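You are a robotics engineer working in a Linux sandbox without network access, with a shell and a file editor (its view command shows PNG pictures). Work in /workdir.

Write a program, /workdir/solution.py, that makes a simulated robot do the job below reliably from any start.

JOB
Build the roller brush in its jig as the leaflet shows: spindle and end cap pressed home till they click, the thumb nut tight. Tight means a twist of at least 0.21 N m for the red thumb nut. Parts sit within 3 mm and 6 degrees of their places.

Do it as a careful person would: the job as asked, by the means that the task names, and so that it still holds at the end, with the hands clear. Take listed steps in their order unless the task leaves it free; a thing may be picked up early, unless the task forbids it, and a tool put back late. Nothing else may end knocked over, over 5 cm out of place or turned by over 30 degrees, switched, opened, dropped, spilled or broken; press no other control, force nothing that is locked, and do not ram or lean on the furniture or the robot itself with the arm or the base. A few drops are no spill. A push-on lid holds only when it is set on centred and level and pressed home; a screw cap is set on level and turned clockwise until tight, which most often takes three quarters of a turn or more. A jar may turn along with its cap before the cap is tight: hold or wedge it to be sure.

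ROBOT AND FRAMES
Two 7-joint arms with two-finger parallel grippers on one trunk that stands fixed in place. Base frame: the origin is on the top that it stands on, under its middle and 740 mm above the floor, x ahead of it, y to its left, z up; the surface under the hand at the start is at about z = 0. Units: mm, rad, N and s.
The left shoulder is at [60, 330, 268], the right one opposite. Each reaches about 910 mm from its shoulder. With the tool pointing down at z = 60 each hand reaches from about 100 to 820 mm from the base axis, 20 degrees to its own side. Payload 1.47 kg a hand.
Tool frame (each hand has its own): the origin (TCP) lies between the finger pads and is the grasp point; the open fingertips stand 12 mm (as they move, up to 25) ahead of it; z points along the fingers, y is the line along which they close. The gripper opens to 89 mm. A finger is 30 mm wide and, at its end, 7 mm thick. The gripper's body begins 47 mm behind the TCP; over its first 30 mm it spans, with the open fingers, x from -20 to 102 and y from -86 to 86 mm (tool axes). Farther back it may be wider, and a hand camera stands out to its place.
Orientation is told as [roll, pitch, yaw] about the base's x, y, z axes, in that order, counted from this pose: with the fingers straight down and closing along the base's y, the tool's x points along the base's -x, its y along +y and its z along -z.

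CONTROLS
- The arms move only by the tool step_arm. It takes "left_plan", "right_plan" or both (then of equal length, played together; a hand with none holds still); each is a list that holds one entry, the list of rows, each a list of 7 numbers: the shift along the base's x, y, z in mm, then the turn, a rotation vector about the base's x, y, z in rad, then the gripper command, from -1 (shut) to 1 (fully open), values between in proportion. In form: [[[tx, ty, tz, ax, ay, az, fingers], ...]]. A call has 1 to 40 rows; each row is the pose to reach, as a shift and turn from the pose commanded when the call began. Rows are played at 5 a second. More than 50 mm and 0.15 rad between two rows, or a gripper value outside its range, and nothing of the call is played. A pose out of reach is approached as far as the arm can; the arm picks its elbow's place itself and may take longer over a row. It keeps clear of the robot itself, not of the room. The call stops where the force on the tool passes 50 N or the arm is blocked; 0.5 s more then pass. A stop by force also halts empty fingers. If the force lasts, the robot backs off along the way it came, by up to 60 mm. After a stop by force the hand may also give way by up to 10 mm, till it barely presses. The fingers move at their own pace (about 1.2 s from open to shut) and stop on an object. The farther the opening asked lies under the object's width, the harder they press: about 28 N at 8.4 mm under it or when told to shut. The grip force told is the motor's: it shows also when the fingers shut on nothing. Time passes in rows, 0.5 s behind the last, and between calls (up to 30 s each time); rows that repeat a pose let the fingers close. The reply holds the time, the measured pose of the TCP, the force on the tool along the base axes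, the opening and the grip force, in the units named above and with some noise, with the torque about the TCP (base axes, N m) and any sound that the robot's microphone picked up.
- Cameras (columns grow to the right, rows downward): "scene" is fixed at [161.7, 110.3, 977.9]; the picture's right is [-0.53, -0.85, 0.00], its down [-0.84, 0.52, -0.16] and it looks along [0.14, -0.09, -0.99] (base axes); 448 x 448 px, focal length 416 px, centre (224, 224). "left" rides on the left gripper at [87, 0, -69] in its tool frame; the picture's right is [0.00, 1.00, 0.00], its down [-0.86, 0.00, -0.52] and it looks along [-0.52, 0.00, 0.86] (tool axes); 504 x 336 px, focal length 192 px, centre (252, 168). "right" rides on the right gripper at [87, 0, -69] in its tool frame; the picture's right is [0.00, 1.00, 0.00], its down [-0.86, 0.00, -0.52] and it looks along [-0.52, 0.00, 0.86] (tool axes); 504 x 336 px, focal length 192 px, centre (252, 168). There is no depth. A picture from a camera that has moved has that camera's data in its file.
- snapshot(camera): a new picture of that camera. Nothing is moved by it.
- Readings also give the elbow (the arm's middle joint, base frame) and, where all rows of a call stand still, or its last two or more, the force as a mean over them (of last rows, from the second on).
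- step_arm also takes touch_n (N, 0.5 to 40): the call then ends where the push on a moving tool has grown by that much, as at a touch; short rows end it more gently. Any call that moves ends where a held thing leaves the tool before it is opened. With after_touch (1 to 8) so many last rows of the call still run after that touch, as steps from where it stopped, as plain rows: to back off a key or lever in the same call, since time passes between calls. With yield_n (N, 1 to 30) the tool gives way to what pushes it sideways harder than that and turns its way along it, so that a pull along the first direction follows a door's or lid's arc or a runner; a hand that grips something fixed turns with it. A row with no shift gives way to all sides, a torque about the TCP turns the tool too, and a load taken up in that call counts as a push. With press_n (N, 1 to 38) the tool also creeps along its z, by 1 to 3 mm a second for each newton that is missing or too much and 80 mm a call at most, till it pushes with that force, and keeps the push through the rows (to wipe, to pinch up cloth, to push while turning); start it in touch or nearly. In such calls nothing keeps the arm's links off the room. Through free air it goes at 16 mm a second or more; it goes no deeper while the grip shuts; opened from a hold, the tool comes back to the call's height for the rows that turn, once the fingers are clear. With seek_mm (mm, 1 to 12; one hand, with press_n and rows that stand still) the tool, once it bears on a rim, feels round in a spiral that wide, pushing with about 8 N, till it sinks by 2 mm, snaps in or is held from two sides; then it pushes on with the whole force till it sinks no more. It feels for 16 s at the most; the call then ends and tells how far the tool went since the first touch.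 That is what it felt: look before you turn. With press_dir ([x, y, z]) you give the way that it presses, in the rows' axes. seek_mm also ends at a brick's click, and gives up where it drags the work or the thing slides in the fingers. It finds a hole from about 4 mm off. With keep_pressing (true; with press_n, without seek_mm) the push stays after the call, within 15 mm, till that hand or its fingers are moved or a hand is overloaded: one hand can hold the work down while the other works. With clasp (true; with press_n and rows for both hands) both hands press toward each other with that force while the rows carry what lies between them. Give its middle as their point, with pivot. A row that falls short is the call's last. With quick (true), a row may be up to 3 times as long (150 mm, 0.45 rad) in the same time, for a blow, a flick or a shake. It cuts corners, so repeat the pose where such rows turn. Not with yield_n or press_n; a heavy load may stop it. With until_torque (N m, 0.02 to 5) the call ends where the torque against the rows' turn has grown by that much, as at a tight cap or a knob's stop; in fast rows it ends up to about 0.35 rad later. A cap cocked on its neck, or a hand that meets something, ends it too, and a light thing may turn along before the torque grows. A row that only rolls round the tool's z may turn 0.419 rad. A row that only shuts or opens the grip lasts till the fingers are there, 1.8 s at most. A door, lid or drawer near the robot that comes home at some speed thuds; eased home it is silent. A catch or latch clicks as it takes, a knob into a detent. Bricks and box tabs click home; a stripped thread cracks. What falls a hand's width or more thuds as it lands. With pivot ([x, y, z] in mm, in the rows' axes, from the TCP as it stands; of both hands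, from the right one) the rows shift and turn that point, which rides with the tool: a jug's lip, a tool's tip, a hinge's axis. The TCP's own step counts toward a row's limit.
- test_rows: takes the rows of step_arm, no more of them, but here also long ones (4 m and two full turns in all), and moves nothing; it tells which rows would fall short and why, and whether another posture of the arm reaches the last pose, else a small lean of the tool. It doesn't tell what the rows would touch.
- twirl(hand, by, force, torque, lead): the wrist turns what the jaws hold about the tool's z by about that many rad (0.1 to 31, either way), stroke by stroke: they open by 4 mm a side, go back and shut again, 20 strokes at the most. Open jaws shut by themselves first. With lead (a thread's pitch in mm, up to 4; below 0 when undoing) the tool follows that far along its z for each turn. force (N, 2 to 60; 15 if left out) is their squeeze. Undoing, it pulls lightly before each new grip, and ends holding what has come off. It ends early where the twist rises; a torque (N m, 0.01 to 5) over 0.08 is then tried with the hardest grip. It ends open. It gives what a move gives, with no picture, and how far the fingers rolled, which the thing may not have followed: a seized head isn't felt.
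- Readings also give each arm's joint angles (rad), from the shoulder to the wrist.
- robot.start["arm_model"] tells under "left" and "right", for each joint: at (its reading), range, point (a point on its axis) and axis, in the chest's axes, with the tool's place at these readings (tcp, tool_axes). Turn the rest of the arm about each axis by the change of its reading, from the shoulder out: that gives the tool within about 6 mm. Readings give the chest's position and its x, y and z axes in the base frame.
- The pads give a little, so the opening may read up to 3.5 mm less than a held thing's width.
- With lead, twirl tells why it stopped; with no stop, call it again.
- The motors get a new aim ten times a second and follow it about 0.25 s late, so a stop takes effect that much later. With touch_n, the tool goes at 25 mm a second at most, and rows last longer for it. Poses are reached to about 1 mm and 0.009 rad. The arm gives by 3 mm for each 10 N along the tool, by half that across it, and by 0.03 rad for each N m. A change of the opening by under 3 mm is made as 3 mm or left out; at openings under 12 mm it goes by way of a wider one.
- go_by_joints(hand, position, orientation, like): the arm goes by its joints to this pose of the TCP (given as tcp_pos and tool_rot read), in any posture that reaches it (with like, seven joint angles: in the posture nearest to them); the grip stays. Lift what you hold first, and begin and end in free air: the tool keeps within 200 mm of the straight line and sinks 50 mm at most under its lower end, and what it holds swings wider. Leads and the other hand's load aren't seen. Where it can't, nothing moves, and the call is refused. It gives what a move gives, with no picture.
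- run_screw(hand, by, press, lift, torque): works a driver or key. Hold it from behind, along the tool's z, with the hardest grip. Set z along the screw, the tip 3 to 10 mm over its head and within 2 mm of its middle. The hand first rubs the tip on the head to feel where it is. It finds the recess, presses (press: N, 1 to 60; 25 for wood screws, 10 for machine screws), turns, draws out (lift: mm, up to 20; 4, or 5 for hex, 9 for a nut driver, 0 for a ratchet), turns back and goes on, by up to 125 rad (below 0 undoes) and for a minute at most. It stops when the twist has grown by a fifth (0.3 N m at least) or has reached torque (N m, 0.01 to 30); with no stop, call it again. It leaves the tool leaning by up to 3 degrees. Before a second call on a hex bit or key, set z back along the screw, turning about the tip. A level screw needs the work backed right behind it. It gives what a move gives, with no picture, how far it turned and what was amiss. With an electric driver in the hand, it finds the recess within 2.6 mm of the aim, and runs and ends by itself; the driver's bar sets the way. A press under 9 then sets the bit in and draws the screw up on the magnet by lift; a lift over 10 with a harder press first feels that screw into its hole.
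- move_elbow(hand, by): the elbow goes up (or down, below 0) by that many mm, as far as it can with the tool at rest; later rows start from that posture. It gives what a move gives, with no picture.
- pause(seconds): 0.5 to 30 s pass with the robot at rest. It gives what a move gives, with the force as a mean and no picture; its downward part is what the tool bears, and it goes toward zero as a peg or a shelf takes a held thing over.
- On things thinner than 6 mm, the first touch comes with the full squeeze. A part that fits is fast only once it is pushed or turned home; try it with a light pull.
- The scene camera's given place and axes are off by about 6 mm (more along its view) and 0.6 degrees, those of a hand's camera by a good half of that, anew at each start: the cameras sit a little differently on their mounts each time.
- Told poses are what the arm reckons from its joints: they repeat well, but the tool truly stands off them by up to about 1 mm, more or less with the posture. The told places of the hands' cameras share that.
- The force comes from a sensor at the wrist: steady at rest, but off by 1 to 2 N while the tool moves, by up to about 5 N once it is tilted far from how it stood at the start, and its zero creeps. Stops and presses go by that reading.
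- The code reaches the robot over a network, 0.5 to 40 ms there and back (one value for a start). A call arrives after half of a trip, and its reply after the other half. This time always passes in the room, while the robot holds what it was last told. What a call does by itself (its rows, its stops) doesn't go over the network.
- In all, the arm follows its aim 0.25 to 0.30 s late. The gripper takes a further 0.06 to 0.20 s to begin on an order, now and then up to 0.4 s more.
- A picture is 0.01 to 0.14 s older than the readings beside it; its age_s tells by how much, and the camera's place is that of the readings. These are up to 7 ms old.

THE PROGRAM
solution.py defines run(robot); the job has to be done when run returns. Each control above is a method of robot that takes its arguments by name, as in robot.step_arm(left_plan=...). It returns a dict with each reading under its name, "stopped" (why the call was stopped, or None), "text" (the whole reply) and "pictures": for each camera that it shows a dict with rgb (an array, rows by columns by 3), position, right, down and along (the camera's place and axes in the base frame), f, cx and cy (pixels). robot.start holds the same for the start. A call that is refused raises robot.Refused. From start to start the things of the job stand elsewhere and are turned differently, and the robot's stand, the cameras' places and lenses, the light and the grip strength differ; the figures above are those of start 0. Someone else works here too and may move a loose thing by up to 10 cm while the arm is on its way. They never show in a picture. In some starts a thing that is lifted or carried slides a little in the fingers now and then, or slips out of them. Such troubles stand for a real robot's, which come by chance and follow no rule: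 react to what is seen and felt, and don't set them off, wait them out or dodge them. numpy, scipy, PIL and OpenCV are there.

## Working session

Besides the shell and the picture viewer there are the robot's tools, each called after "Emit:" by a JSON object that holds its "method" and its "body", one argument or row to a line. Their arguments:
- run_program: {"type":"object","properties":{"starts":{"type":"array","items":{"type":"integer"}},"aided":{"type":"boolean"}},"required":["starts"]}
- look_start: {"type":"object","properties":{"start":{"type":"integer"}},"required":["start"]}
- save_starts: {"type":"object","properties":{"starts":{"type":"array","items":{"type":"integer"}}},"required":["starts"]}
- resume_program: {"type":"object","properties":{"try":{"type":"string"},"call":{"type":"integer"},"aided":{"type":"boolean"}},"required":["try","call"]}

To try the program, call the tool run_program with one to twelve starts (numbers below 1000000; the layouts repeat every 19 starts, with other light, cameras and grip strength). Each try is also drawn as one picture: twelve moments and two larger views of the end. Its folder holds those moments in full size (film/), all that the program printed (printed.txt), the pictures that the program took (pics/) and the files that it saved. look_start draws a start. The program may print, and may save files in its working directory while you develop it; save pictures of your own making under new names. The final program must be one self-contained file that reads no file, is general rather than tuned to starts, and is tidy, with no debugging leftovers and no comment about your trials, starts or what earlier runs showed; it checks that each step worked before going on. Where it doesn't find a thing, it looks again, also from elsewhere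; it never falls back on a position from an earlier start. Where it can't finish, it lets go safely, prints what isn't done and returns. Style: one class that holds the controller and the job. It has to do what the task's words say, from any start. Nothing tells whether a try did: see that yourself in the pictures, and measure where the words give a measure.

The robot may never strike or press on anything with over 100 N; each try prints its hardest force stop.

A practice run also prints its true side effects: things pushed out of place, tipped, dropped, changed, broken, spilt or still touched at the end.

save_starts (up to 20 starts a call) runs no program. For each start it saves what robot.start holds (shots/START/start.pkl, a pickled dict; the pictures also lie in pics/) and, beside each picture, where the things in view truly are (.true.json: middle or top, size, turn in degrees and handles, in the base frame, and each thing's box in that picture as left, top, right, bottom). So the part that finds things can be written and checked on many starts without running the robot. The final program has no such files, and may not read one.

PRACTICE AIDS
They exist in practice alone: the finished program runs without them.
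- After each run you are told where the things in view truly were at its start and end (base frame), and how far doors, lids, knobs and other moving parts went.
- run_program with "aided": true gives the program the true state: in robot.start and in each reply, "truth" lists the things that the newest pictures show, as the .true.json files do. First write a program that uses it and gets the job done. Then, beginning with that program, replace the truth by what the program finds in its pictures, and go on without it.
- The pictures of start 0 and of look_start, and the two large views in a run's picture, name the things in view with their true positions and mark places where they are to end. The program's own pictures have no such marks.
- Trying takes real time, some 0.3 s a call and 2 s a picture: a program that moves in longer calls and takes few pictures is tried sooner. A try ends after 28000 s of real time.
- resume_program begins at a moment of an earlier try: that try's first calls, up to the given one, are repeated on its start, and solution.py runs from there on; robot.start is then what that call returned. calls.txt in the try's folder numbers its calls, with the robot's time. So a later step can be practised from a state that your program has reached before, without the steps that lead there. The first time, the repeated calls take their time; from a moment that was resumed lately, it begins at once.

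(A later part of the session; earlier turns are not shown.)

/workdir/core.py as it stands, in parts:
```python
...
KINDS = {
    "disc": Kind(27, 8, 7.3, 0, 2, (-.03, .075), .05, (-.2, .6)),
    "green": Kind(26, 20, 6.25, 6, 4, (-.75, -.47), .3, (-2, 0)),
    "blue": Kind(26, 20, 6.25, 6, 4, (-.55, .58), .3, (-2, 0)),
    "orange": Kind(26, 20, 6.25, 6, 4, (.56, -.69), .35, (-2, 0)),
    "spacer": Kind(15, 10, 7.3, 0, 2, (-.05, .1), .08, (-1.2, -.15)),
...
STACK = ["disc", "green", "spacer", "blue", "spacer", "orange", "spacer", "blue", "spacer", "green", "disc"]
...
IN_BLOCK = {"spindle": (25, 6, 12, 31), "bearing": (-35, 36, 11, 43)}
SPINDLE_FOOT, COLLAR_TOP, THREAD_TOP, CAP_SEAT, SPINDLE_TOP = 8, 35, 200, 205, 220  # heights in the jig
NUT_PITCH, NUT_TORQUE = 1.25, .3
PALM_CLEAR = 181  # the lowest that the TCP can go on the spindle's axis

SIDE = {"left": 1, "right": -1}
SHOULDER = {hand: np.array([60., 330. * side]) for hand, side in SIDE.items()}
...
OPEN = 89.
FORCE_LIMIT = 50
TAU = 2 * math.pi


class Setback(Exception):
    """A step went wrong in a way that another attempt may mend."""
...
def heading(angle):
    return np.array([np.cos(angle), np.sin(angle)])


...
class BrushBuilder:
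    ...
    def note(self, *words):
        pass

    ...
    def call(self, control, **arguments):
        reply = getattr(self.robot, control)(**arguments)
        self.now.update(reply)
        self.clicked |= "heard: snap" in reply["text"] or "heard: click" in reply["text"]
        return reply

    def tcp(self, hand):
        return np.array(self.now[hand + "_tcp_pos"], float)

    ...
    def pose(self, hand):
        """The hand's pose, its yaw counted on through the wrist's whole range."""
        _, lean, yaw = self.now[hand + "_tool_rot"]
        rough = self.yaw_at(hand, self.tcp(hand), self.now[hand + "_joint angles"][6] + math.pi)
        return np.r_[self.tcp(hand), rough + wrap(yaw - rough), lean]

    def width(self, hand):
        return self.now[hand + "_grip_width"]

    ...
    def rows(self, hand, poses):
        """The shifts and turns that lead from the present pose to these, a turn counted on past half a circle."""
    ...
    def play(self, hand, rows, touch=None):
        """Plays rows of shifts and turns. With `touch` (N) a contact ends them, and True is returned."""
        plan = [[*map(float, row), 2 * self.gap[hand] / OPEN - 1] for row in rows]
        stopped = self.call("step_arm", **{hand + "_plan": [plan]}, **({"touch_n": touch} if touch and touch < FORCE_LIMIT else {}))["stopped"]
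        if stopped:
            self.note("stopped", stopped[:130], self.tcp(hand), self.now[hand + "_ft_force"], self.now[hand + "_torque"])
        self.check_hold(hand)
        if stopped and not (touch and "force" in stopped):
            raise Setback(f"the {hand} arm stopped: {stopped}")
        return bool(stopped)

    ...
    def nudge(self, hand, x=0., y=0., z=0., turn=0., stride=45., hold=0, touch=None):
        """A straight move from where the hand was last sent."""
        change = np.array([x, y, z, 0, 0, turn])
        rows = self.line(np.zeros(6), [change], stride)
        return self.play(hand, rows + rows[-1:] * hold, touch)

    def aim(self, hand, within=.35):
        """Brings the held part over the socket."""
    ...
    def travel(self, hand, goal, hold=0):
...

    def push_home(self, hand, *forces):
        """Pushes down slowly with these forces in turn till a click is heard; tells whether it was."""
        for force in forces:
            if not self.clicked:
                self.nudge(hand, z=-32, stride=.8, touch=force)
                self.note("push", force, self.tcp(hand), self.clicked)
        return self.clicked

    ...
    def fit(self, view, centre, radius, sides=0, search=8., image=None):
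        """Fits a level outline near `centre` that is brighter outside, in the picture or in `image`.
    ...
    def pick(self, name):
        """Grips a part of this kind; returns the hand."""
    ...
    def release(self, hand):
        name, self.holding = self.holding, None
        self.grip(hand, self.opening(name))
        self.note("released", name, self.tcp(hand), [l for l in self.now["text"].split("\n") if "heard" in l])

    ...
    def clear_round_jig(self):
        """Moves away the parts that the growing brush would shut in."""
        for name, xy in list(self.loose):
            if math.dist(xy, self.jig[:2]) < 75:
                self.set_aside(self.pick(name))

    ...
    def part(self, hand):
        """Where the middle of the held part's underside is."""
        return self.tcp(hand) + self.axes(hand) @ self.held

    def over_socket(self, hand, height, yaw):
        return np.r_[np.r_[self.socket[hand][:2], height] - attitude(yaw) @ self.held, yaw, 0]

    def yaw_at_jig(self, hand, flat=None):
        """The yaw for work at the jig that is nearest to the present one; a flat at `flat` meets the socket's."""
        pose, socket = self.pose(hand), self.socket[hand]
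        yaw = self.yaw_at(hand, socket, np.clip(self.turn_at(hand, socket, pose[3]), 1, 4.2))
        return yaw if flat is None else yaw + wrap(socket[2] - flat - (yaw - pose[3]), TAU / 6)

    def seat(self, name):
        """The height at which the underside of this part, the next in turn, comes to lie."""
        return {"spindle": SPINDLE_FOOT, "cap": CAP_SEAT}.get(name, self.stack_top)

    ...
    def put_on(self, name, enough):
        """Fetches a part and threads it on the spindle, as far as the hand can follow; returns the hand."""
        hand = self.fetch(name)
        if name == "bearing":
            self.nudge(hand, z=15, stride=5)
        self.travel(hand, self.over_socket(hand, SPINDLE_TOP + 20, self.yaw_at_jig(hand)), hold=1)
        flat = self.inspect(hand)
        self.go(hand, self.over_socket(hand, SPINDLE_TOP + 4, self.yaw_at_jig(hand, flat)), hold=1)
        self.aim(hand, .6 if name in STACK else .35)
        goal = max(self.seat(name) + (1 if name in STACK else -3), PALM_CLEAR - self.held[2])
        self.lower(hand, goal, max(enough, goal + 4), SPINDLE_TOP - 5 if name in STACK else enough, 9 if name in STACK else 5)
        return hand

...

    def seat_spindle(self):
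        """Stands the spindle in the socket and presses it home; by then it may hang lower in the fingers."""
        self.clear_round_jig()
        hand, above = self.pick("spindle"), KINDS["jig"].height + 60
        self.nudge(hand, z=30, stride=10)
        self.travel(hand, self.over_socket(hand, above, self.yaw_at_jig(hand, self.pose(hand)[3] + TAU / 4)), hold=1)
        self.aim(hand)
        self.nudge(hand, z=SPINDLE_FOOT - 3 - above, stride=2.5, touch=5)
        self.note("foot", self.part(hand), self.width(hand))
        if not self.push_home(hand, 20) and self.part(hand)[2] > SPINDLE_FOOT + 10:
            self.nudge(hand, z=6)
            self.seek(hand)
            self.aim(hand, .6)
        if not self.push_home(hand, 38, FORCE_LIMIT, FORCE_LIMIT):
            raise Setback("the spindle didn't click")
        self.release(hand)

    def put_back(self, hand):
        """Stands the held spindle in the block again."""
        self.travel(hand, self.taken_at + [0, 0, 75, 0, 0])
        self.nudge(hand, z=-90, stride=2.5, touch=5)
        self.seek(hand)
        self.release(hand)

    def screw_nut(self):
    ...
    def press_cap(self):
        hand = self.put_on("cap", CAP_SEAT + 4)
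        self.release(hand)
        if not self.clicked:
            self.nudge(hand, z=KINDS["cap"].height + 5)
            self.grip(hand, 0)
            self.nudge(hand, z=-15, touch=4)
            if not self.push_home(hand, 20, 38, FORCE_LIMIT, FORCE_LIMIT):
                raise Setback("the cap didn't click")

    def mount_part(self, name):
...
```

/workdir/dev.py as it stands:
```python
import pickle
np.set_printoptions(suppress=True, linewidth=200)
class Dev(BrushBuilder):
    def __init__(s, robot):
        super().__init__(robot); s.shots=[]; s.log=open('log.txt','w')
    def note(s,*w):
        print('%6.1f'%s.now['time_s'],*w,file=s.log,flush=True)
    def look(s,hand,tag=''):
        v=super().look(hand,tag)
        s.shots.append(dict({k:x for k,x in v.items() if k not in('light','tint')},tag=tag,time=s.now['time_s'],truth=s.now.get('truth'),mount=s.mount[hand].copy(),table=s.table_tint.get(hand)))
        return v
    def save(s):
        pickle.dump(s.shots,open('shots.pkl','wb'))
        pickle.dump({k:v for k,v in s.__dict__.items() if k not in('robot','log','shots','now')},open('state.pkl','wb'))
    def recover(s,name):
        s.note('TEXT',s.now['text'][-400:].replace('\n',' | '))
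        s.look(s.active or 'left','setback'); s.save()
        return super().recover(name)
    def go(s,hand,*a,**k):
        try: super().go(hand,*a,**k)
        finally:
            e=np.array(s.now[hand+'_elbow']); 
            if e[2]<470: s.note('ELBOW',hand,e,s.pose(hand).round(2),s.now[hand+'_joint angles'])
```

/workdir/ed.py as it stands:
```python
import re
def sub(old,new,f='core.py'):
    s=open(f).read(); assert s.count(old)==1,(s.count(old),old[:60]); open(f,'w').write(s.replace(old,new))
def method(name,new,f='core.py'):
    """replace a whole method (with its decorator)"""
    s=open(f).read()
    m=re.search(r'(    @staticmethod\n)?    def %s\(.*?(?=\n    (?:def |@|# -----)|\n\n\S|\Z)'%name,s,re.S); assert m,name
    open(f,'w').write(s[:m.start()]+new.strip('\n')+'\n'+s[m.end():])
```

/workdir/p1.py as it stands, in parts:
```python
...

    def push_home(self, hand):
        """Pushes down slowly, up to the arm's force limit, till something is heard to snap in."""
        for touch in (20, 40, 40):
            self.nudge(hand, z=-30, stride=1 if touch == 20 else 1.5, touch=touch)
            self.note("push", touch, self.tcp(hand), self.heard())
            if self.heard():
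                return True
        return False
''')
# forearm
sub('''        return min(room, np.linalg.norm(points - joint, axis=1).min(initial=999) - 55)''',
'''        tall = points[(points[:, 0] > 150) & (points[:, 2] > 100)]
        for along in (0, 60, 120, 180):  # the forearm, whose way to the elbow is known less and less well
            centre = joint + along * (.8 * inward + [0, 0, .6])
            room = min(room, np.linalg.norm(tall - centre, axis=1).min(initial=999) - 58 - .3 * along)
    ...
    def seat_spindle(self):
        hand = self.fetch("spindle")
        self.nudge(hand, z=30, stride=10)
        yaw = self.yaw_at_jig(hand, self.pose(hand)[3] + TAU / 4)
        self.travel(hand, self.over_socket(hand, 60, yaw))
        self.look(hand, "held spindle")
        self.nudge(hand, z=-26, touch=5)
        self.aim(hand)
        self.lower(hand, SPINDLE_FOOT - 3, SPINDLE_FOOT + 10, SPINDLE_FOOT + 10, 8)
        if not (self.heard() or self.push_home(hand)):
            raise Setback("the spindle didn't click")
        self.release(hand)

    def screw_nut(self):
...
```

Emit:
{"method": "resume_program", "body": {
  "try": "026_start40",
  "call": 86,
  "aided": true
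}}

```text
start 40: the program ran to its end; ended at 128 s after 6 calls; force stops 0; side effects: rb spindle is still touched; picture: runs/027_start40/film.png
truly, at the start (base frame, mm): guard disc middle [263.0, 64.0, 4.0], turned -144.0 degrees; green bristle ring middle [321.0, 282.0, 10.0], turned 74.0 degrees; brush spacer middle [290.0, -90.0, 5.0], turned 62.0 degrees; blue bristle ring middle [326.0, 168.0, 10.0], turned 40.0 degrees; brush spacer middle [168.0, -21.0, 5.0], turned 152.0 degrees; orange fin ring middle [417.0, 168.0, 10.0], turned 68.0 degrees; brush spacer middle [287.0, -277.0, 5.0], turned 132.0 degrees; blue bristle ring middle [106.0, 178.0, 10.0], turned -112.0 degrees; brush spacer middle [356.0, -123.0, 5.0], turned -136.0 degrees; green bristle ring middle [446.0, 274.0, 10.0], turned 74.0 degrees; guard disc middle [483.0, 12.0, 4.0], turned 72.0 degrees; ball bearing middle [430.0, -178.0, 40.0], turned -90.0 degrees; brush spindle middle [430.0, -238.0, 112.0], turned -90.0 degrees; red thumb nut middle [463.0, -63.0, 6.0], turned -54.0 degrees; black end cap middle [258.0, -187.0, 10.0], turned -27.0 degrees; dip tube middle [465.0, -350.0, 71.0], turned -90.0 degrees
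truly, at the end (base frame, mm): guard disc middle [263.0, 64.0, 4.0], turned -144.0 degrees; green bristle ring middle [321.0, 282.0, 10.0], turned 74.0 degrees; brush spacer middle [290.0, -90.0, 5.0], turned 62.0 degrees; blue bristle ring middle [326.0, 168.0, 10.0], turned 40.0 degrees; brush spacer middle [168.0, -21.0, 5.0], turned 152.0 degrees; orange fin ring middle [417.0, 168.0, 10.0], turned 68.0 degrees; brush spacer middle [287.0, -277.0, 5.0], turned 132.0 degrees; blue bristle ring middle [106.0, 178.0, 10.0], turned -112.0 degrees; brush spacer middle [356.0, -123.0, 5.0], turned -136.0 degrees; green bristle ring middle [446.0, 274.0, 10.0], turned 74.0 degrees; guard disc middle [483.0, 12.0, 4.0], turned 72.0 degrees; ball bearing middle [430.0, -178.0, 40.0], turned -91.0 degrees; brush spindle middle [360.0, 11.0, 114.0], turned -90.0 degrees; red thumb nut middle [463.0, -63.0, 6.0], turned -54.0 degrees; black end cap middle [258.0, -187.0, 10.0], turned -27.0 degrees; spindle block middle [430.0, -213.0, 21.0], turned -91.0 degrees
arrived 122.3 [359.6   9.4 181.7] [ 0.002  0.004 -1.044] 12.0 [0.0, 0.5, 0.7] [-0.03, -0.06, 0.01] False
    None | []
press 10 123.4 [360.4  10.4 181.7] [ 0.     0.    -1.046] 12.0 [-1.0, -1.0, 10.5] [-0.24, 0.1, 0.01] False
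    None | []
press 20 124.5 [361.9  12.1 181.3] [ 0.    -0.002 -1.044] 12.0 [-2.0, -2.5, 19.8] [-0.35, 0.23, 0.02] False
    None | ['heard: snap']
press 30 125.7 [360.4  11.5 174.6] [ 0.     0.001 -1.044] 12.0 [-5.7, -4.5, 20.6] [-0.23, 0.21, -0.01] True
    None | []
press 38 126.8 [360.2  11.7 173.3] [ 0.     0.001 -1.044] 12.0 [-12.8, -14.3, 40.0] [-0.29, 0.35, 0.0] True
after 127.5 [360.2  11.7 173.3] [ 0.     0.001 -1.044] 12.0 [-9.9, -10.2, 31.7] [-0.28, 0.25, 0.0] True
[([360.0, 11.0, 114.0], 0, -90.0)]
```

```bash
cd /workdir && grep -B52 -m1 SETBACK runs/026_start52/log.txt | grep -v " spots \| fit " | cut -c1-250 | sed 's/the force on the tool changed by as much as was asked; the commanded pose now lies on the row.s l[a-z]*//' | head -34; grep calibrated runs/026_start52/log.txt | cut -c1-150; grep -E " 2(2[0-9]|3[0-9])\.[0-9] s" runs/026_start52/calls.txt; python3 - <<'E'
import re,glob
for d in sorted(glob.glob('/workdir/runs/026_*')):
    print(d, [l.split()[2]+l.split('[')[1].split(']')[0].split()[2] for l in open(d+'/log.txt') if ' lowered ' in l])
E
```

```text
 225.5 inspect spacer -0.5 29.6
 226.5 aim [-0.01  0.15]
 229.2 stopped stopped in row 2 (left hand):  [360.5 310.7 207.4] [-0.9, 0.7, 0.8] [0.01, 0.05, -0.01]
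 229.2 lowered spacer [360.3 310.3 180.1] 153.69791438592642 [-0.9, 0.7, 0.8]
 230.6 aim [-0.34 -0.3 ]
 231.9 stopped stopped in row 1 (left hand):  [361.2 311.6 207.1] [-1.8, 3.5, 1.7] [0.03, 0.07, -0.02]
 231.9 lowered spacer [361.  311.2 179.8] 153.69791438592642 [-1.8, 3.5, 1.7]
 233.3 aim [-0.96 -0.49]
 234.1 aim [-0.96 -0.49]
 234.8 aim [-1.04 -0.46]
 235.5 aim [-0.91 -0.52]
 236.2 aim [-0.81 -0.62]
 238.3 stopped stopped in row 1 (left hand):  [360.6 311.3 206.9] [-0.3, 1.3, 0.9] [0.02, 0.04, -0.01]
 238.3 lowered spacer [360.9 311.2 179.6] 153.69791438592642 [-0.3, 1.3, 0.9]
 239.7 aim [-0.02 -1.07]
 240.4 aim [-0.43 -0.83]
 241.1 aim [-0.49 -0.66]
 241.8 aim [-0.33 -0.66]
 242.5 aim [-0.42 -0.64]
 244.4 stopped stopped in row 1 (left hand):  [361.1 310.4 209.9] [0.2, 0.4, -0.1] [-0.05, 0.04, 0.0]
 244.4 lowered spacer [361.6 310.6 182.6] 153.69791438592642 [0.2, 0.4, -0.1]
 246.1 aim [-0.71 -0.83]
 246.8 aim [ 0.23 -0.42]
 248.1 stopped stopped in row 1 (left hand):  [360.2 310.7 209.3] [0.4, 0.2, -0.1] [-0.02, 0.06, -0.01]
 248.1 lowered spacer [360.6 310.9 182. ] 153.69791438592642 [0.4, 0.2, -0.1]
 249.8 aim [-0.13  0.31]
 251.3 stopped stopped in row 1 (left hand):  [360.2 310.5 203. ] [-0.4, 0.9, 0.9] [0.02, 0.0, -0.02]
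 251.3 lowered spacer [360.7 310.6 175.7] 153.69791438592642 [-0.4, 0.9, 0.9]
 253.1 aim [ 0.1  -0.94]
 253.8 aim [ 0.16 -0.84]
 254.5 aim [ 0.16 -0.84]
 255.2 aim [ 0.17 -0.81]
 255.9 aim [ 0.11 -0.85]
 257.8 stopped stopped in row 1 (left hand):  [360.2 310.5 204.7] [-1.5, 1.2, 0.7] [0.04, 0.04, 0.0]
  67.3 calibrated left [360.67  310.108  -0.506] [ 1.064   4.0996  3.4543  0.0023 -0.001   0.0016] [-1.8 -1.1  0.2  2.7 -0.9 -2.6  1.6 -1.2  0.6  2.1 
155 221.3 s step_arm
156 222.7 s step_arm
157 225.5 s step_arm
158 225.5 s snapshot
159 226.5 s step_arm
160 229.2 s step_arm
161 229.9 s step_arm
162 230.6 s step_arm
163 231.9 s step_arm
164 232.6 s step_arm
165 233.3 s step_arm
166 234.1 s step_arm
167 234.8 s step_arm
168 235.5 s step_arm
169 236.2 s step_arm
170 236.9 s step_arm
171 238.3 s step_arm
172 239.0 s step_arm
173 239.7 s step_arm
/workdir/runs/026_start36 ['disc156.6', 'green154.7', 'spacer153.9', 'blue185.2', 'blue152.7', 'spacer153.4', 'orange153.9', 'spacer185.1', 'spacer153.5', 'blue155.5', 'spacer184.6', 'spacer155.2', 'green163.6', 'disc184.3', 'nut198.4', 'bearing218.7', 'cap210.5']
/workdir/runs/026_start40 []
/workdir/runs/026_start52 ['disc156.5', 'green154.8', 'spacer183.9', 'spacer182.7', 'spacer182.3', 'spacer173.9', 'spacer156.5', 'blue155.3', 'spacer180.1', 'spacer179.8', 'spacer179.6', 'spacer182.6', 'spacer182.', 'spacer175.7', 'spacer177.4', 'spacer173.7', 'spacer173.5', 'spacer173.7', 'spacer185.3', 'spacer153.9', 'orange152.8', 'spacer183.7', 'spacer153.9', 'blue183.8', 'blue154.', 'spacer184.7', 'spacer154.4', 'green182.7', 'green164.6', 'disc184.3', 'nut218.4', 'bearing213.9', 'cap212.2']
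```

```bash
cd /workdir && cat > t3.py <<'E'
def run(robot):
    b=Dev(robot); h='left'; b.active=h; b.gap[h]=18
    def rep(tag,text=False):
        print(tag,b.now['time_s'],b.tcp(h),np.round(b.now[h+'_tool_rot'],3),b.width(h),b.now[h+'_ft_force'],b.now[h+'_torque'],(b.now['stopped'] or '')[:70])
    g=2*18/89-1
    rep('start')
    b.nudge(h,z=4); rep('up')
    for k in range(3):
        dz=181-b.tcp(h)[2]
        if dz>-2: break
        b.call('step_arm',left_plan=[[[0,0,dz*(i+1)/10,0,0,0,g] for i in range(10)]],yield_n=1.5,touch_n=12); rep('yield')
    b.nudge(h,hold=2); rep('rest')
E
cat core.py dev.py t3.py > solution.py
```

```text
(no output)
```

Emit:
{"method": "resume_program", "body": {
  "try": "026_start52",
  "call": 160
}}

```text
start 52: the program ran to its end; ended at 235 s after 5 calls; force stops 0; side effects: rb spacer3 is still touched; picture: runs/028_start52/film.png
truly, at the start (base frame, mm): guard disc middle [143.0, 619.0, 4.0], turned -66.0 degrees; green bristle ring middle [173.0, 439.0, 10.0], turned -109.0 degrees; blue bristle ring middle [385.0, 421.0, 10.0], turned 134.0 degrees; brush spacer middle [476.0, 275.0, 5.0], turned 102.0 degrees; orange fin ring middle [269.0, 496.0, 10.0], turned 81.0 degrees; brush spacer middle [231.0, 206.0, 5.0], turned 20.0 degrees; blue bristle ring middle [481.0, 382.0, 10.0], turned -69.0 degrees; brush spacer middle [493.0, 211.0, 5.0], turned 106.0 degrees; green bristle ring middle [551.0, 604.0, 10.0], turned -111.0 degrees; guard disc middle [429.0, 577.0, 4.0], turned 109.0 degrees; ball bearing middle [361.0, 109.0, 40.0], turned -103.0 degrees; brush spindle middle [348.0, 50.0, 112.0], turned -103.0 degrees; red thumb nut middle [182.0, 212.0, 6.0], turned -2.0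 degrees; black end cap middle [261.0, 342.0, 10.0], turned 24.0 degrees; dip tube middle [465.0, -50.0, 71.0], turned -90.0 degrees; dip tube middle [408.0, -50.0, 71.0], turned -90.0 degrees
truly, at the end (base frame, mm): guard disc middle [143.0, 619.0, 4.0], turned -66.0 degrees; green bristle ring middle [360.0, 310.0, 53.0], turned -89.0 degrees; blue bristle ring middle [360.0, 310.0, 83.0], turned 153.0 degrees; brush spacer middle [360.0, 310.0, 68.0], turned 133.0 degrees; orange fin ring middle [269.0, 496.0, 10.0], turned 81.0 degrees; brush spacer middle [231.0, 206.0, 5.0], turned 20.0 degrees; blue bristle ring middle [481.0, 382.0, 10.0], turned -69.0 degrees; brush spacer middle [361.0, 311.0, 187.0], turned 131.0 degrees; green bristle ring middle [551.0, 604.0, 10.0], turned -111.0 degrees; guard disc middle [360.0, 310.0, 39.0], turned 155.0 degrees; ball bearing middle [361.0, 109.0, 40.0], turned -102.0 degrees; brush spindle middle [360.0, 310.0, 114.0], turned -90.0 degrees; red thumb nut middle [182.0, 212.0, 6.0], turned -2.0 degrees; black end cap middle [261.0, 342.0, 10.0], turned 24.0 degrees; spindle block middle [354.0, 74.0, 21.0], turned -102.0 degrees; roller brush leaflet middle [652.0, 318.0, 133.0], turned -93.0 degrees
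start 229.2 [360.4 310.5 207.4] [-0.002  0.     0.934] 29.6 [-0.9, 0.7, 0.8] [0.01, 0.05, -0.01] stopped in row 2 (left hand): the force on the tool changed by as much
up 229.9 [361.2 310.7 210.3] [0.    0.002 0.934] 29.6 [-1.5, 2.2, -1.4] [0.03, 0.08, -0.01] 
yield 231.2 [361.3 311.5 208.1] [-0.002  0.     0.934] 29.3 [-0.9, 1.6, 0.1] [-0.01, 0.06, -0.01] stopped in row 5 (left hand): the force on the tool changed by as much
yield 232.4 [361.1 311.6 207.9] [-0.002  0.002  0.934] 29.3 [-0.9, 0.9, 0.4] [-0.02, 0.06, -0.01] stopped in row 4 (left hand): the force on the tool changed by as much
yield 233.5 [360.9 311.8 207. ] [-0.002  0.002  0.934] 29.3 [-1.0, 0.7, 0.8] [-0.01, 0.05, -0.01] stopped in row 4 (left hand): the force on the tool changed by as much
rest 234.7 [360.9 311.8 207. ] [-0.002  0.002  0.934] 29.3 [-0.9, 0.6, 0.4] [-0.01, 0.03, 0.0]
```

```bash
cd /workdir && cat > t3.py <<'E'
def run(robot):
    b=Dev(robot); h='left'; b.active=h; b.gap[h]=18
    def rep(tag,text=False):
        print(tag,b.now['time_s'],b.tcp(h),np.round(b.now[h+'_tool_rot'],3),b.width(h),b.now[h+'_ft_force'],b.now[h+'_torque'],(b.now['stopped'] or '')[:30])
    g=2*18/89-1
    rep('start')
    home=b.tcp(h)
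    for off in ((0,0),(.6,0),(1.2,0),(0,1.5),(-2,0),(0,-1.5),(2,1)):
        b.nudge(h,*(np.r_[home[:2]+off,216]-b.tcp(h)),hold=1); rep('at %s'%(off,))
        dz=181-b.tcp(h)[2]
        b.call('step_arm',left_plan=[[[0,0,dz*(i+1)/18,0,0,0,g] for i in range(18)]],yield_n=1.5,touch_n=9); rep('   yield')
        b.nudge(h,z=216-b.tcp(h)[2])
E
cat core.py dev.py t3.py > solution.py
```

```text
(no output)
```

Emit:
{"method": "resume_program", "body": {
  "try": "026_start52",
  "call": 159
}}

```text
start 52: the program ran to its end; ended at 250 s after 21 calls; force stops 0; side effects: rb spacer3 is still touched; picture: runs/029_start52/film.png
truly, at the start (base frame, mm): guard disc middle [143.0, 619.0, 4.0], turned -66.0 degrees; green bristle ring middle [173.0, 439.0, 10.0], turned -109.0 degrees; blue bristle ring middle [385.0, 421.0, 10.0], turned 134.0 degrees; brush spacer middle [476.0, 275.0, 5.0], turned 102.0 degrees; orange fin ring middle [269.0, 496.0, 10.0], turned 81.0 degrees; brush spacer middle [231.0, 206.0, 5.0], turned 20.0 degrees; blue bristle ring middle [481.0, 382.0, 10.0], turned -69.0 degrees; brush spacer middle [493.0, 211.0, 5.0], turned 106.0 degrees; green bristle ring middle [551.0, 604.0, 10.0], turned -111.0 degrees; guard disc middle [429.0, 577.0, 4.0], turned 109.0 degrees; ball bearing middle [361.0, 109.0, 40.0], turned -103.0 degrees; brush spindle middle [348.0, 50.0, 112.0], turned -103.0 degrees; red thumb nut middle [182.0, 212.0, 6.0], turned -2.0 degrees; black end cap middle [261.0, 342.0, 10.0], turned 24.0 degrees; dip tube middle [465.0, -50.0, 71.0], turned -90.0 degrees; dip tube middle [408.0, -50.0, 71.0], turned -90.0 degrees
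truly, at the end (base frame, mm): guard disc middle [143.0, 619.0, 4.0], turned -66.0 degrees; green bristle ring middle [360.0, 310.0, 53.0], turned -89.0 degrees; blue bristle ring middle [360.0, 310.0, 83.0], turned 153.0 degrees; brush spacer middle [360.0, 310.0, 68.0], turned 133.0 degrees; orange fin ring middle [269.0, 496.0, 10.0], turned 81.0 degrees; brush spacer middle [231.0, 206.0, 5.0], turned 20.0 degrees; blue bristle ring middle [481.0, 382.0, 10.0], turned -69.0 degrees; brush spacer middle [362.0, 310.0, 195.0], turned 131.0 degrees; green bristle ring middle [551.0, 604.0, 10.0], turned -111.0 degrees; guard disc middle [360.0, 310.0, 39.0], turned 155.0 degrees; ball bearing middle [361.0, 109.0, 40.0], turned -102.0 degrees; brush spindle middle [360.0, 310.0, 114.0], turned -90.0 degrees; red thumb nut middle [182.0, 212.0, 6.0], turned -2.0 degrees; black end cap middle [261.0, 342.0, 10.0], turned 24.0 degrees; spindle block middle [354.0, 74.0, 21.0], turned -102.0 degrees; roller brush leaflet middle [652.0, 318.0, 133.0], turned -93.0 degrees
start 226.5 [361.  310.2 251.5] [-0.004  0.002  0.934] 29.6 [0.2, 0.1, 0.0] [0.0, 0.05, -0.01] 
at (0, 0) 227.4 [361.3 310.9 215.6] [-0.004  0.002  0.934] 29.6 [0.1, 0.1, -0.1] [-0.01, 0.02, 0.0] 
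   yield 229.5 [359.8 310.2 206. ] [-0.002  0.     0.934] 29.6 [-0.7, 0.3, 1.0] [0.02, 0.0, 0.0] stopped in row 9 (left hand): 
at (0.6, 0) 231.2 [361.7 310.1 215.2] [-0.004  0.002  0.934] 29.6 [0.0, 0.3, 0.0] [-0.04, 0.01, -0.01] 
   yield 232.6 [361.6 310.2 212.3] [-0.002  0.002  0.934] 29.6 [-0.7, 0.4, 1.0] [-0.02, 0.05, 0.0] stopped in row 5 (left hand): 
at (1.2, 0) 234.2 [362.5 310.2 215.9] [-0.004  0.002  0.934] 29.6 [0.1, 0.4, -0.2] [-0.06, 0.02, 0.0] 
   yield 235.7 [362.1 310.7 211.9] [0.    0.004 0.934] 29.6 [-0.6, 0.6, 0.8] [0.01, 0.06, -0.01] stopped in row 5 (left hand): 
at (0, 1.5) 237.3 [361.8 311.4 216.4] [0.    0.004 0.934] 29.6 [0.0, -0.1, 0.1] [-0.01, 0.07, -0.01] 
   yield 239.3 [361.  311.7 207.9] [0.    0.004 0.934] 29.6 [-0.4, 0.3, 0.4] [-0.02, 0.06, 0.0] stopped in row 8 (left hand): 
at (-2, 0) 241.0 [359.5 310.8 216. ] [0.    0.002 0.934] 29.6 [0.5, 0.2, -0.1] [-0.02, 0.06, 0.0] 
   yield 243.0 [360.8 311.6 207.9] [-0.003 -0.002  0.933] 29.6 [0.1, 0.7, 0.7] [-0.02, 0.04, -0.01] stopped in row 8 (left hand): 
at (0, -1.5) 244.7 [361.2 308.6 216.6] [-0.003 -0.002  0.933] 29.6 [0.2, 0.3, -0.1] [-0.03, 0.05, -0.01] 
   yield 246.1 [361.8 310.  212.9] [-0.003 -0.009  0.934] 29.3 [-0.4, 0.4, 0.6] [0.01, 0.07, 0.0] stopped in row 5 (left hand): 
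at (2, 1) 247.8 [362.4 310.1 215.9] [ 0.    -0.004  0.934] 29.3 [-4.0, -2.0, 1.5] [-0.03, 0.14, 0.0] 
   yield 249.2 [362.1 310.1 212.9] [-0.004 -0.007  0.934] 29.3 [-1.1, -0.4, 0.7] [-0.02, 0.07, 0.0] stopped in row 5 (left hand):
```

```bash
cd /workdir && cat > t3.py <<'E'
def run(robot):
    b=Dev(robot); h='left'; b.active=h; b.gap[h]=18
    def rep(tag,text=False):
        print(tag,b.now['time_s'],b.tcp(h),np.round(b.now[h+'_tool_rot'],3),b.width(h),b.now[h+'_ft_force'],b.now[h+'_torque'],(b.now['stopped'] or '')[:30])
    g=2*18/89-1
    rep('start')
    home=np.array([361,310.2])
    for off in ((0,0),(.6,0),(1.2,0),(0,1.5),(-2,0),(0,-1.5),(2,1)):
        b.nudge(h,*(np.r_[home[:2]+off,216]-b.tcp(h)),hold=1); rep('at %s'%(off,))
        b.nudge(h,z=181-b.tcp(h)[2],touch=9); rep('   plain')
        for k in range(2):
            if b.tcp(h)[2]<190: break
            b.call('step_arm',left_plan=[[[0,0,0,0,0,.14*t,g] for t in (1,2,3,4,3,2,1,0)]],press_n=6); rep('   twist')
        b.call('step_arm',left_plan=[[[0,0,(216-b.tcp(h)[2])*(i+1)/8,0,0,.14*t,g] for i,t in enumerate((1,2,3,4,3,2,1,0))]])
E
cat core.py dev.py t3.py > solution.py
```

```text
(no output)
```

Emit:
{"method": "resume_program", "body": {
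  "try": "026_start52",
  "call": 159
}}

```text
start 52: the program ran to its end; ended at 279 s after 31 calls; force stops 0; side effects: rb spacer3 is still touched; picture: runs/030_start52/film.png
truly, at the start (base frame, mm): guard disc middle [143.0, 619.0, 4.0], turned -66.0 degrees; green bristle ring middle [173.0, 439.0, 10.0], turned -109.0 degrees; blue bristle ring middle [385.0, 421.0, 10.0], turned 134.0 degrees; brush spacer middle [476.0, 275.0, 5.0], turned 102.0 degrees; orange fin ring middle [269.0, 496.0, 10.0], turned 81.0 degrees; brush spacer middle [231.0, 206.0, 5.0], turned 20.0 degrees; blue bristle ring middle [481.0, 382.0, 10.0], turned -69.0 degrees; brush spacer middle [493.0, 211.0, 5.0], turned 106.0 degrees; green bristle ring middle [551.0, 604.0, 10.0], turned -111.0 degrees; guard disc middle [429.0, 577.0, 4.0], turned 109.0 degrees; ball bearing middle [361.0, 109.0, 40.0], turned -103.0 degrees; brush spindle middle [348.0, 50.0, 112.0], turned -103.0 degrees; red thumb nut middle [182.0, 212.0, 6.0], turned -2.0 degrees; black end cap middle [261.0, 342.0, 10.0], turned 24.0 degrees; dip tube middle [465.0, -50.0, 71.0], turned -90.0 degrees; dip tube middle [408.0, -50.0, 71.0], turned -90.0 degrees
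truly, at the end (base frame, mm): guard disc middle [143.0, 619.0, 4.0], turned -66.0 degrees; green bristle ring middle [360.0, 310.0, 53.0], turned -89.0 degrees; blue bristle ring middle [360.0, 310.0, 83.0], turned 153.0 degrees; brush spacer middle [360.0, 310.0, 68.0], turned 133.0 degrees; orange fin ring middle [269.0, 496.0, 10.0], turned 81.0 degrees; brush spacer middle [231.0, 206.0, 5.0], turned 20.0 degrees; blue bristle ring middle [481.0, 382.0, 10.0], turned -69.0 degrees; brush spacer middle [363.0, 310.0, 196.0], turned 131.0 degrees; green bristle ring middle [551.0, 604.0, 10.0], turned -111.0 degrees; guard disc middle [360.0, 310.0, 39.0], turned 155.0 degrees; ball bearing middle [361.0, 109.0, 40.0], turned -102.0 degrees; brush spindle middle [360.0, 310.0, 114.0], turned -90.0 degrees; red thumb nut middle [182.0, 212.0, 6.0], turned -2.0 degrees; black end cap middle [261.0, 342.0, 10.0], turned 24.0 degrees; spindle block middle [354.0, 74.0, 21.0], turned -102.0 degrees; roller brush leaflet middle [652.0, 318.0, 133.0], turned -93.0 degrees
  0.002  0.934] 29.6 [0.2, 0.1, 0.0] [-0.01, 0.05, 0.0] 
   plain 228.7 [361.  311.6 207.3] [0.    0.    0.934] 29.3 [-1.1, 3.4, -1.3] [0.04, 0.04, -0.01] stopped in row 1 (left hand): 
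   twist 230.8 [360.9 311.1 204.8] [0.004 0.005 0.936] 29.9 [-6.4, 2.1, 6.5] [0.08, 0.18, 0.06] 
   twist 232.9 [360.9 310.8 200.7] [0.    0.    0.932] 29.6 [-3.0, 2.9, 3.7] [0.15, 0.06, 0.02] 
at (0.6, 0) 235.9 [361.3 310.5 215.7] [-0.004  0.     0.932] 29.6 [0.3, 0.2, -0.1] [-0.02, 0.05, 0.0] 
   plain 237.2 [362.2 311.  209.5] [-0.004  0.     0.932] 29.6 [-0.1, 0.2, 0.6] [0.0, 0.07, -0.01] stopped in row 1 (left hand): 
   twist 239.4 [361.1 310.8 202.8] [0.004 0.003 0.934] 29.6 [-2.0, 2.1, 0.2] [0.05, 0.08, 0.0] 
   twist 241.5 [360.9 310.9 195.3] [0.003 0.004 0.937] 29.6 [-4.4, 1.7, 3.5] [0.02, 0.13, 0.0] 
at (1.2, 0) 244.5 [362.  310.1 214.8] [-0.003  0.     0.934] 29.6 [0.2, 0.1, -0.3] [-0.01, 0.03, -0.01] 
   plain 245.7 [362.7 310.7 210.1] [-0.003  0.     0.934] 29.6 [-0.3, 0.2, 0.7] [0.03, 0.05, 0.0] stopped in row 1 (left hand): 
   twist 247.8 [361.2 310.8 205.6] [0.009 0.002 0.937] 29.6 [-4.0, 3.9, 1.7] [0.06, 0.12, -0.01] 
   twist 249.9 [360.7 310.9 197.6] [0.    0.    0.936] 29.6 [-4.4, 3.9, 1.9] [0.08, 0.1, 0.01] 
at (0, 1.5) 253.0 [361.3 312.1 214.9] [-0.003  0.     0.934] 29.6 [0.3, 0.2, -0.4] [-0.02, 0.05, -0.01] 
   plain 254.8 [360.6 311.4 181.7] [-0.003  0.     0.934] 29.6 [-0.8, 0.1, 0.2] [-0.03, 0.03, 0.0] 
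at (-2, 0) 257.9 [358.7 310.4 216.5] [0.    0.    0.937] 29.6 [0.1, -0.2, -0.1] [0.04, 0.02, -0.01] 
   plain 259.8 [360.1 311.1 182.6] [-0.003 -0.005  0.939] 29.6 [3.0, 2.7, 1.7] [0.04, -0.06, 0.0] 
at (0, -1.5) 262.8 [361.7 309.1 216.2] [-0.003  0.004  0.939] 29.3 [0.1, 0.1, -0.2] [-0.01, 0.03, -0.01] 
   plain 264.1 [361.7 309.6 209.7] [-0.002  0.     0.935] 29.3 [-0.3, 1.8, 0.5] [0.07, 0.02, -0.01] stopped in row 1 (left hand): 
   twist 266.2 [360.8 310.3 206.6] [ 0.008 -0.002  0.937] 29.3 [-3.2, 6.1, 2.9] [0.14, 0.16, -0.01] 
   twist 268.3 [360.6 310.2 197.9] [ 0.005 -0.002  0.934] 29.3 [-1.5, 5.6, 0.8] [0.14, 0.09, 0.0] 
at (2, 1) 271.4 [363.7 311.  215.5] [0.    0.    0.936] 29.3 [-1.0, -0.2, -0.1] [0.0, 0.0, 0.0] 
   plain 272.4 [363.4 310.9 211.9] [-0.002  0.     0.936] 29.3 [-0.8, 0.2, 1.0] [0.0, 0.05, -0.01] stopped in row 1 (left hand): 
   twist 274.6 [362.  310.5 209. ] [0.005 0.005 0.932] 29.3 [-7.7, -2.3, 6.2] [-0.03, 0.23, 0.01] 
   twist 276.7 [361.7 310.9 208.5] [0.004 0.01  0.939] 29.3 [-7.0, -1.3, 5.0] [-0.07, 0.23, 0.02]
```

```bash
cd /workdir && cat > e31.py <<'E'
from ed import *
sub('''SPINDLE_FOOT, COLLAR_TOP, THREAD_TOP, CAP_SEAT, SPINDLE_TOP = 8, 35, 200, 205, 220  # heights in the jig
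''','''SPINDLE_FOOT, COLLAR_TOP, HEX_TOP, THREAD_TOP, CAP_SEAT, SPINDLE_TOP = 8, 35, 182, 200, 205, 220  # heights in the jig
''')
sub('''PALM_CLEAR = 181  # the lowest that the TCP can go on the spindle's axis
''','''PALM_CLEAR = 181  # the lowest that the TCP can go on the spindle's axis
FOOT_IN = 186  # the TCP gets lower than this only with the held spindle's foot in a hole
''')
sub('''FORCE_LIMIT = 50
''','''FORCE_LIMIT = 50
GIVE_ALONG, GIVE_ACROSS = .3, .15  # how far the arm gives for each N
''')
method('play','''
    def step(self, hand, rows, **options):
        """Plays rows of shifts and turns; returns why they were stopped, or None."""
        plan = [[*map(float, row), 2 * self.gap[hand] / OPEN - 1] for row in rows]
        stopped = self.call("step_arm", **{hand + "_plan": [plan]}, **options)["stopped"]
        if stopped:
            self.note("stopped", stopped[:100], self.tcp(hand), self.now[hand + "_ft_force"], self.now[hand + "_torque"])
        if self.holding and self.width(hand) < self.gap[hand] + 3:
            lost, self.holding = self.holding, None
            raise Setback(f"the {lost} slipped out of the fingers")
        return stopped

    def play(self, hand, rows, touch=None):
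        """Plays rows to their end or, with `touch` (N), to a contact."""
        stopped = self.step(hand, rows, **({"touch_n": touch} if touch and touch < FORCE_LIMIT else {}))
        if stopped and not (touch and "force" in stopped):
            raise Setback(f"the {hand} arm stopped: {stopped}")
''')
method('check_hold','XXX')
sub('\nXXX\n','')
sub("        return self.play(hand, rows + rows[-1:] * hold, touch)","        self.play(hand, rows + rows[-1:] * hold, touch)")
method('seek','''
    def force(self, hand):
        return np.array(self.now[hand + "_ft_force"], float)

    def press(self, hand, force, shift=(0, 0), turns=(0,) * 4):
        """Presses down with this force through a sideways shift and these turns, and keeps up the push."""
        self.step(hand, [[*shift, 0, 0, 0, turn] for turn in turns], press_n=force, keep_pressing=True)
        self.note("press", force, np.round(shift, 1), self.tcp(hand), self.force(hand), self.clicked)
''')
method('push_home','''
    def push_home(self, hand):
        """Pushes harder and harder till a click is heard, steering against the arm's sideways give."""
        start, steered = self.tcp(hand)[:2], np.zeros(2)
        for force in (8, 14, 20, 26, 32, 38, 38, 38):
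            if not self.clicked:
                shift = start - self.tcp(hand)[:2] + GIVE_ACROSS * self.force(hand)[:2]
                self.press(hand, force, shift)
                steered += shift
        if not self.clicked:
            self.nudge(hand, z=-6, stride=.8, touch=FORCE_LIMIT)
        self.nudge(hand, *-steered, z=GIVE_ALONG * self.force(hand)[2])
        self.note("unloaded", self.tcp(hand), self.force(hand), self.clicked)
''')
method('lower','''
    def lower(self, hand, enough):
        """Lowers the held part on the spindle as far as the hand can follow, or at least to `enough`.

        Where it misses the tip, it feels for it. Where it sticks on the hexagon, the hand gives way
        sideways; a round hole is wrung to and fro, a six-sided one is turned till its flats fit.
        """
        name, stacked = self.holding, self.holding in STACK
        goal = max(self.seat(name) + (1 if stacked else -3), PALM_CLEAR - self.held[2])
        enough = max(enough, goal + 4)
        rim = SPINDLE_TOP - 5 if stacked else enough
        wring = np.array([1, 2, 3, 4, 3, 2, 1, 0]) * (0 if KINDS[name].sides else .14)
        for twist in (0, .05, -.1, .17, -.24, .34, -.44, .6, -.76, 0):
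            self.nudge(hand, z=goal - self.part(hand)[2], touch=9 if stacked else 5)
            self.note("lowered", self.holding, self.part(hand).round(1), round(goal, 1), self.force(hand))
            if self.part(hand)[2] > rim:
                self.step(hand, np.zeros((3, 6)), press_n=8, seek_mm=4)
                self.note("seek", self.part(hand), self.now["stopped"], self.clicked)
            elif self.part(hand)[2] > enough:
                self.press(hand, 7, turns=wring)
                self.nudge(hand, *GIVE_ACROSS * self.force(hand)[:2], z=1)
            if self.part(hand)[2] < enough:
                return
            if self.part(hand)[2] > HEX_TOP - 1:
                self.nudge(hand, z=4)
                self.nudge(hand, turn=twist)
            if self.part(hand)[2] > rim:
                self.aim(hand, .6)
        raise Setback(f"the {name} sticks")
''')
sub('''        goal = max(self.seat(name) + (1 if name in STACK else -3), PALM_CLEAR - self.held[2])
        self.lower(hand, goal, max(enough, goal + 4), SPINDLE_TOP - 5 if name in STACK else enough, 9 if name in STACK else 5)
''','''        self.lower(hand, enough)
''')
sub('''return {"spindle": SPINDLE_FOOT, "cap": CAP_SEAT}.get(name, self.stack_top)''','''return CAP_SEAT if name == "cap" else self.stack_top''')
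sub("SPINDLE_FOOT, COLLAR_TOP, HEX_TOP, THREAD_TOP, CAP_SEAT, SPINDLE_TOP = 8, 35,","COLLAR_TOP, HEX_TOP, THREAD_TOP, CAP_SEAT, SPINDLE_TOP = 35,")
method('seat_spindle','''
    def stand_spindle(self, hand):
        """Lowers the held spindle into the hole under it and presses it down, tapping round about where it misses.

        The first push also takes back what the spindle may have slid in the fingers.
        """
        start = self.tcp(hand)[:2]
        self.nudge(hand, z=PALM_CLEAR - 8 - self.tcp(hand)[2], stride=2.5, touch=5)
        self.note("foot", self.tcp(hand), self.width(hand))
        self.push_home(hand)
        for tap in range(1, 30):
            if self.clicked or self.tcp(hand)[2] < FOOT_IN:
                return
            rim, offset = self.tcp(hand)[2], 1.1 * math.sqrt(tap) * heading(2.4 * tap)
            self.nudge(hand, z=5)
            self.nudge(hand, *(start + offset - self.tcp(hand)[:2]))
            self.nudge(hand, z=-30, stride=2, touch=4)
            self.note("tap", offset.round(1), self.tcp(hand))
            if self.tcp(hand)[2] < rim - 4:
                self.nudge(hand, *-offset / 2)
                self.push_home(hand)
        raise Setback("the spindle doesn't go into its hole")

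    def seat_spindle(self):
        self.clear_round_jig()
        hand = self.pick("spindle")
        self.nudge(hand, z=30, stride=10)
        yaw = self.yaw_at_jig(hand, self.pose(hand)[3] + TAU / 4)
        self.travel(hand, self.over_socket(hand, KINDS["jig"].height + 60, yaw), hold=1)
        self.aim(hand)
        self.stand_spindle(hand)
        if not self.clicked:
            self.aim(hand)
            self.push_home(hand)
        if not self.clicked:
            raise Setback("the spindle didn't click")
        self.release(hand)
''')
method('put_back','''
    def put_back(self, hand):
        """Stands the held spindle in the block again."""
        self.travel(hand, self.taken_at + [0, 0, 80, 0, 0], hold=1)
        self.stand_spindle(hand)
        self.release(hand)
''')
sub('''            if not self.push_home(hand, 20, 38, FORCE_LIMIT, FORCE_LIMIT):
                raise Setback("the cap didn't click")
''','''            self.push_home(hand)
        if not self.clicked:
            raise Setback("the cap didn't click")
''')
E
python3 e31.py && cat > t3.py <<'E'
def run(robot):
    b=Dev(robot); h='right'; b.active=h; b.gap[h]=0; b.holding='spindle'; b.held=np.array([.09,0,172.5])
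    b.log=sys.stdout
    b.nudge(h,-2.5,2.,hold=1)
    b.stand_spindle(h); print(b.clicked)
    b.release(h); b.nudge(h,z=80)
import sys
E
cat core.py dev.py t3.py > solution.py; sed -n '/def step/,/def go/p' core.py
```

```text
    def step(self, hand, rows, **options):
        """Plays rows of shifts and turns; returns why they were stopped, or None."""
        plan = [[*map(float, row), 2 * self.gap[hand] / OPEN - 1] for row in rows]
        stopped = self.call("step_arm", **{hand + "_plan": [plan]}, **options)["stopped"]
        if stopped:
            self.note("stopped", stopped[:100], self.tcp(hand), self.now[hand + "_ft_force"], self.now[hand + "_torque"])
        if self.holding and self.width(hand) < self.gap[hand] + 3:
            lost, self.holding = self.holding, None
            raise Setback(f"the {lost} slipped out of the fingers")
        return stopped

    def play(self, hand, rows, touch=None):
        """Plays rows to their end or, with `touch` (N), to a contact."""
        stopped = self.step(hand, rows, **({"touch_n": touch} if touch and touch < FORCE_LIMIT else {}))
        if stopped and not (touch and "force" in stopped):
            raise Setback(f"the {hand} arm stopped: {stopped}")

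    def go(self, hand, *path, hold=0):
```

Emit:
{"method": "resume_program", "body": {
  "try": "026_start40",
  "call": 85
}}

```text
start 40: the program ran to its end; ended at 163 s after 36 calls; force stops 1, the hardest at 50 N; side effects: none; picture: runs/031_start40/film.png
truly, at the start (base frame, mm): guard disc middle [263.0, 64.0, 4.0], turned -144.0 degrees; green bristle ring middle [321.0, 282.0, 10.0], turned 74.0 degrees; brush spacer middle [290.0, -90.0, 5.0], turned 62.0 degrees; blue bristle ring middle [326.0, 168.0, 10.0], turned 40.0 degrees; brush spacer middle [168.0, -21.0, 5.0], turned 152.0 degrees; orange fin ring middle [417.0, 168.0, 10.0], turned 68.0 degrees; brush spacer middle [287.0, -277.0, 5.0], turned 132.0 degrees; blue bristle ring middle [106.0, 178.0, 10.0], turned -112.0 degrees; brush spacer middle [356.0, -123.0, 5.0], turned -136.0 degrees; green bristle ring middle [446.0, 274.0, 10.0], turned 74.0 degrees; guard disc middle [483.0, 12.0, 4.0], turned 72.0 degrees; ball bearing middle [430.0, -178.0, 40.0], turned -90.0 degrees; brush spindle middle [430.0, -238.0, 112.0], turned -90.0 degrees; red thumb nut middle [463.0, -63.0, 6.0], turned -54.0 degrees; black end cap middle [258.0, -187.0, 10.0], turned -27.0 degrees; dip tube middle [465.0, -350.0, 71.0], turned -90.0 degrees
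truly, at the end (base frame, mm): guard disc middle [263.0, 64.0, 4.0], turned -144.0 degrees; green bristle ring middle [321.0, 282.0, 10.0], turned 74.0 degrees; brush spacer middle [290.0, -90.0, 5.0], turned 62.0 degrees; blue bristle ring middle [326.0, 168.0, 10.0], turned 40.0 degrees; brush spacer middle [168.0, -21.0, 5.0], turned 152.0 degrees; orange fin ring middle [417.0, 168.0, 10.0], turned 68.0 degrees; brush spacer middle [287.0, -277.0, 5.0], turned 132.0 degrees; blue bristle ring middle [106.0, 178.0, 10.0], turned -112.0 degrees; brush spacer middle [356.0, -123.0, 5.0], turned -136.0 degrees; green bristle ring middle [446.0, 274.0, 10.0], turned 74.0 degrees; guard disc middle [483.0, 12.0, 4.0], turned 72.0 degrees; ball bearing middle [430.0, -178.0, 40.0], turned -91.0 degrees; brush spindle middle [360.0, 10.0, 114.0], turned -90.0 degrees; red thumb nut middle [463.0, -63.0, 6.0], turned -54.0 degrees; black end cap middle [258.0, -187.0, 10.0], turned -27.0 degrees; spindle block middle [430.0, -213.0, 21.0], turned -91.0 degrees
 force on the tool changed by as much as was asked; the commanded [356.9  12.  202.6] [-0.1, 0.1, 1.2] [-0.1, 0.03, 0.02]
 121.8 foot [356.9  12.  202.6] 12.0
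 123.2 press 8 [-0.  0.] [357.6  12.  202.5] [-1.3 -0.7  8.5] False
 124.5 press 14 [-0.9 -0.1] [357.9  12.4 202.5] [-1.2 -0.8 12.1] False
 125.8 press 20 [-1.2 -0.5] [357.6  13.  202.7] [-1.  -2.1 19.4] False
 127.2 press 26 [-0.9 -1.3] [357.5  12.6 202.6] [-1.6 -1.7 24.9] False
 128.5 press 32 [-0.8 -0.9] [356.1  12.2 195.3] [-1.7 -1.3 24.1] False
 129.8 press 38 [ 0.5 -0.4] [357.7  13.3 195.4] [-4.4 -3.2 37.9] False
 131.2 press 38 [-1.5 -1.8] [356.9  11.9 195.4] [-3.3 -2.5 38.8] False
 132.5 press 38 [-0.5 -0.3] [356.2  12.2 195.3] [-2.5 -2.8 38.4] False
 135.4 unloaded [358.6  13.7 195.2] [-3.1 -1.8 22.4] False
 137.9 stopped stopped in row 3 (right hand): the force on the tool changed by as much as was asked; the commanded  [356.6  11.7 195.4] [-0.5, 0.6, 1.0] [-0.01, -0.02, 0.01]
 137.9 tap [-0.8  0.7] [356.6  11.7 195.4]
 140.8 stopped stopped in row 5 (right hand): the force on the tool changed by as much as was asked; the commanded  [357.7  10.8 195.3] [-0.3, 0.3, 0.7] [-0.05, -0.04, 0.01]
 140.8 tap [ 0.1 -1.5] [357.7  10.8 195.3]
 143.8 stopped stopped in row 5 (right hand): the force on the tool changed by as much as was asked; the commanded  [358.6  13.5 195.3] [-0.4, 0.3, 0.6] [-0.12, 0.02, 0.01]
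 143.8 tap [1.2 1.5] [358.6  13.5 195.3]
 146.8 stopped stopped in row 5 (right hand): the force on the tool changed by as much as was asked; the commanded  [355.5  11.9 195.2] [-0.4, 0.0, 0.4] [-0.02, 0.01, 0.01]
 146.8 tap [-2.2 -0.4] [355.5  11.9 195.2]
 151.8 stopped stopped in row 15 (right hand): the force on the tool changed by as much as was asked; the commanded [360.3  11.3 174.6] [-0.1, -0.1, 1.2] [-0.08, -0.17, 0.0]
 151.8 tap [ 2.1 -1.3] [360.3  11.3 174.6]
 153.9 press 8 [ 0.4 -0.1] [359.9  11.8 174.5] [ 0.7 -1.9  8.4] False
 155.2 press 14 [-0.7 -0.7] [359.7  11.7 174.4] [ 0.1 -2.2 14.3] False
 156.5 press 20 [-0.6 -0.6] [359.8  12.2 174.3] [-0.4 -3.3 20.6] False
 157.9 press 26 [-0.8 -1.3] [359.7  11.7 174.3] [-0.7 -2.7 24.2] False
 159.2 stopped stopped in row 4 (right hand): the force on the tool passed its limit at 50 N (the readings are from [360.1  10.3 173.6] [-4.1, -0.7, 5.4] [0.03, 0.14, 0.03]
 159.2 press 32 [-0.7 -0.7] [360.1  10.3 173.6] [-4.1 -0.7  5.4] True
 159.9 unloaded [360.1  10.5 173.5] [-6.  -9.9  3.8] True
True
 162.1 released spindle [360.   10.4 173.6] []
```

```bash
cd /workdir && cat > e32.py <<'E'
from ed import *
sub('''GIVE_ALONG, GIVE_ACROSS = .3, .15  # how far the arm gives for each N
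''','''GIVE = np.array([.15, .15, .3])  # how far an upright hand gives for each N
''')
sub("self.nudge(hand, *GIVE_ACROSS * self.force(hand)[:2], z=1)","self.nudge(hand, *GIVE * self.force(hand))")
method('push_home','''
    def push_home(self, hand):
        """Pushes harder and harder till a click is heard, then eases off.

        Under the load the arm gives sideways, which would jam the part, so it is steered back all along.
        """
        start = self.tcp(hand)

        def relief():
            return (start - self.tcp(hand)) * [1, 1, 0] + GIVE * self.force(hand)

        for force in (8, 14, 20, 25, 30, 35, 38, 38):
            if not self.clicked:
                self.press(hand, force, relief()[:2])
        if not self.clicked:
            self.nudge(hand, z=-12, stride=.8, touch=FORCE_LIMIT)
        for _ in range(5):
            if np.linalg.norm(self.force(hand)) > 5:
                self.nudge(hand, *relief())
        self.note("unloaded", self.tcp(hand), self.force(hand), self.clicked)
''')
E
python3 e32.py && cat > t3.py <<'E'
def run(robot):
    b=Dev(robot); h='right'; b.active=h; b.gap[h]=0; b.holding='spindle'; b.held=np.array([.09,0,172.5])
    b.taken_at=np.array([429.7,-238,178.5,-1.04,0])
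    b.nudge(h,z=60)
    b.put_back(h); b.nudge(h,z=80)
E
cat core.py dev.py t3.py > solution.py
```

```text
(no output)
```

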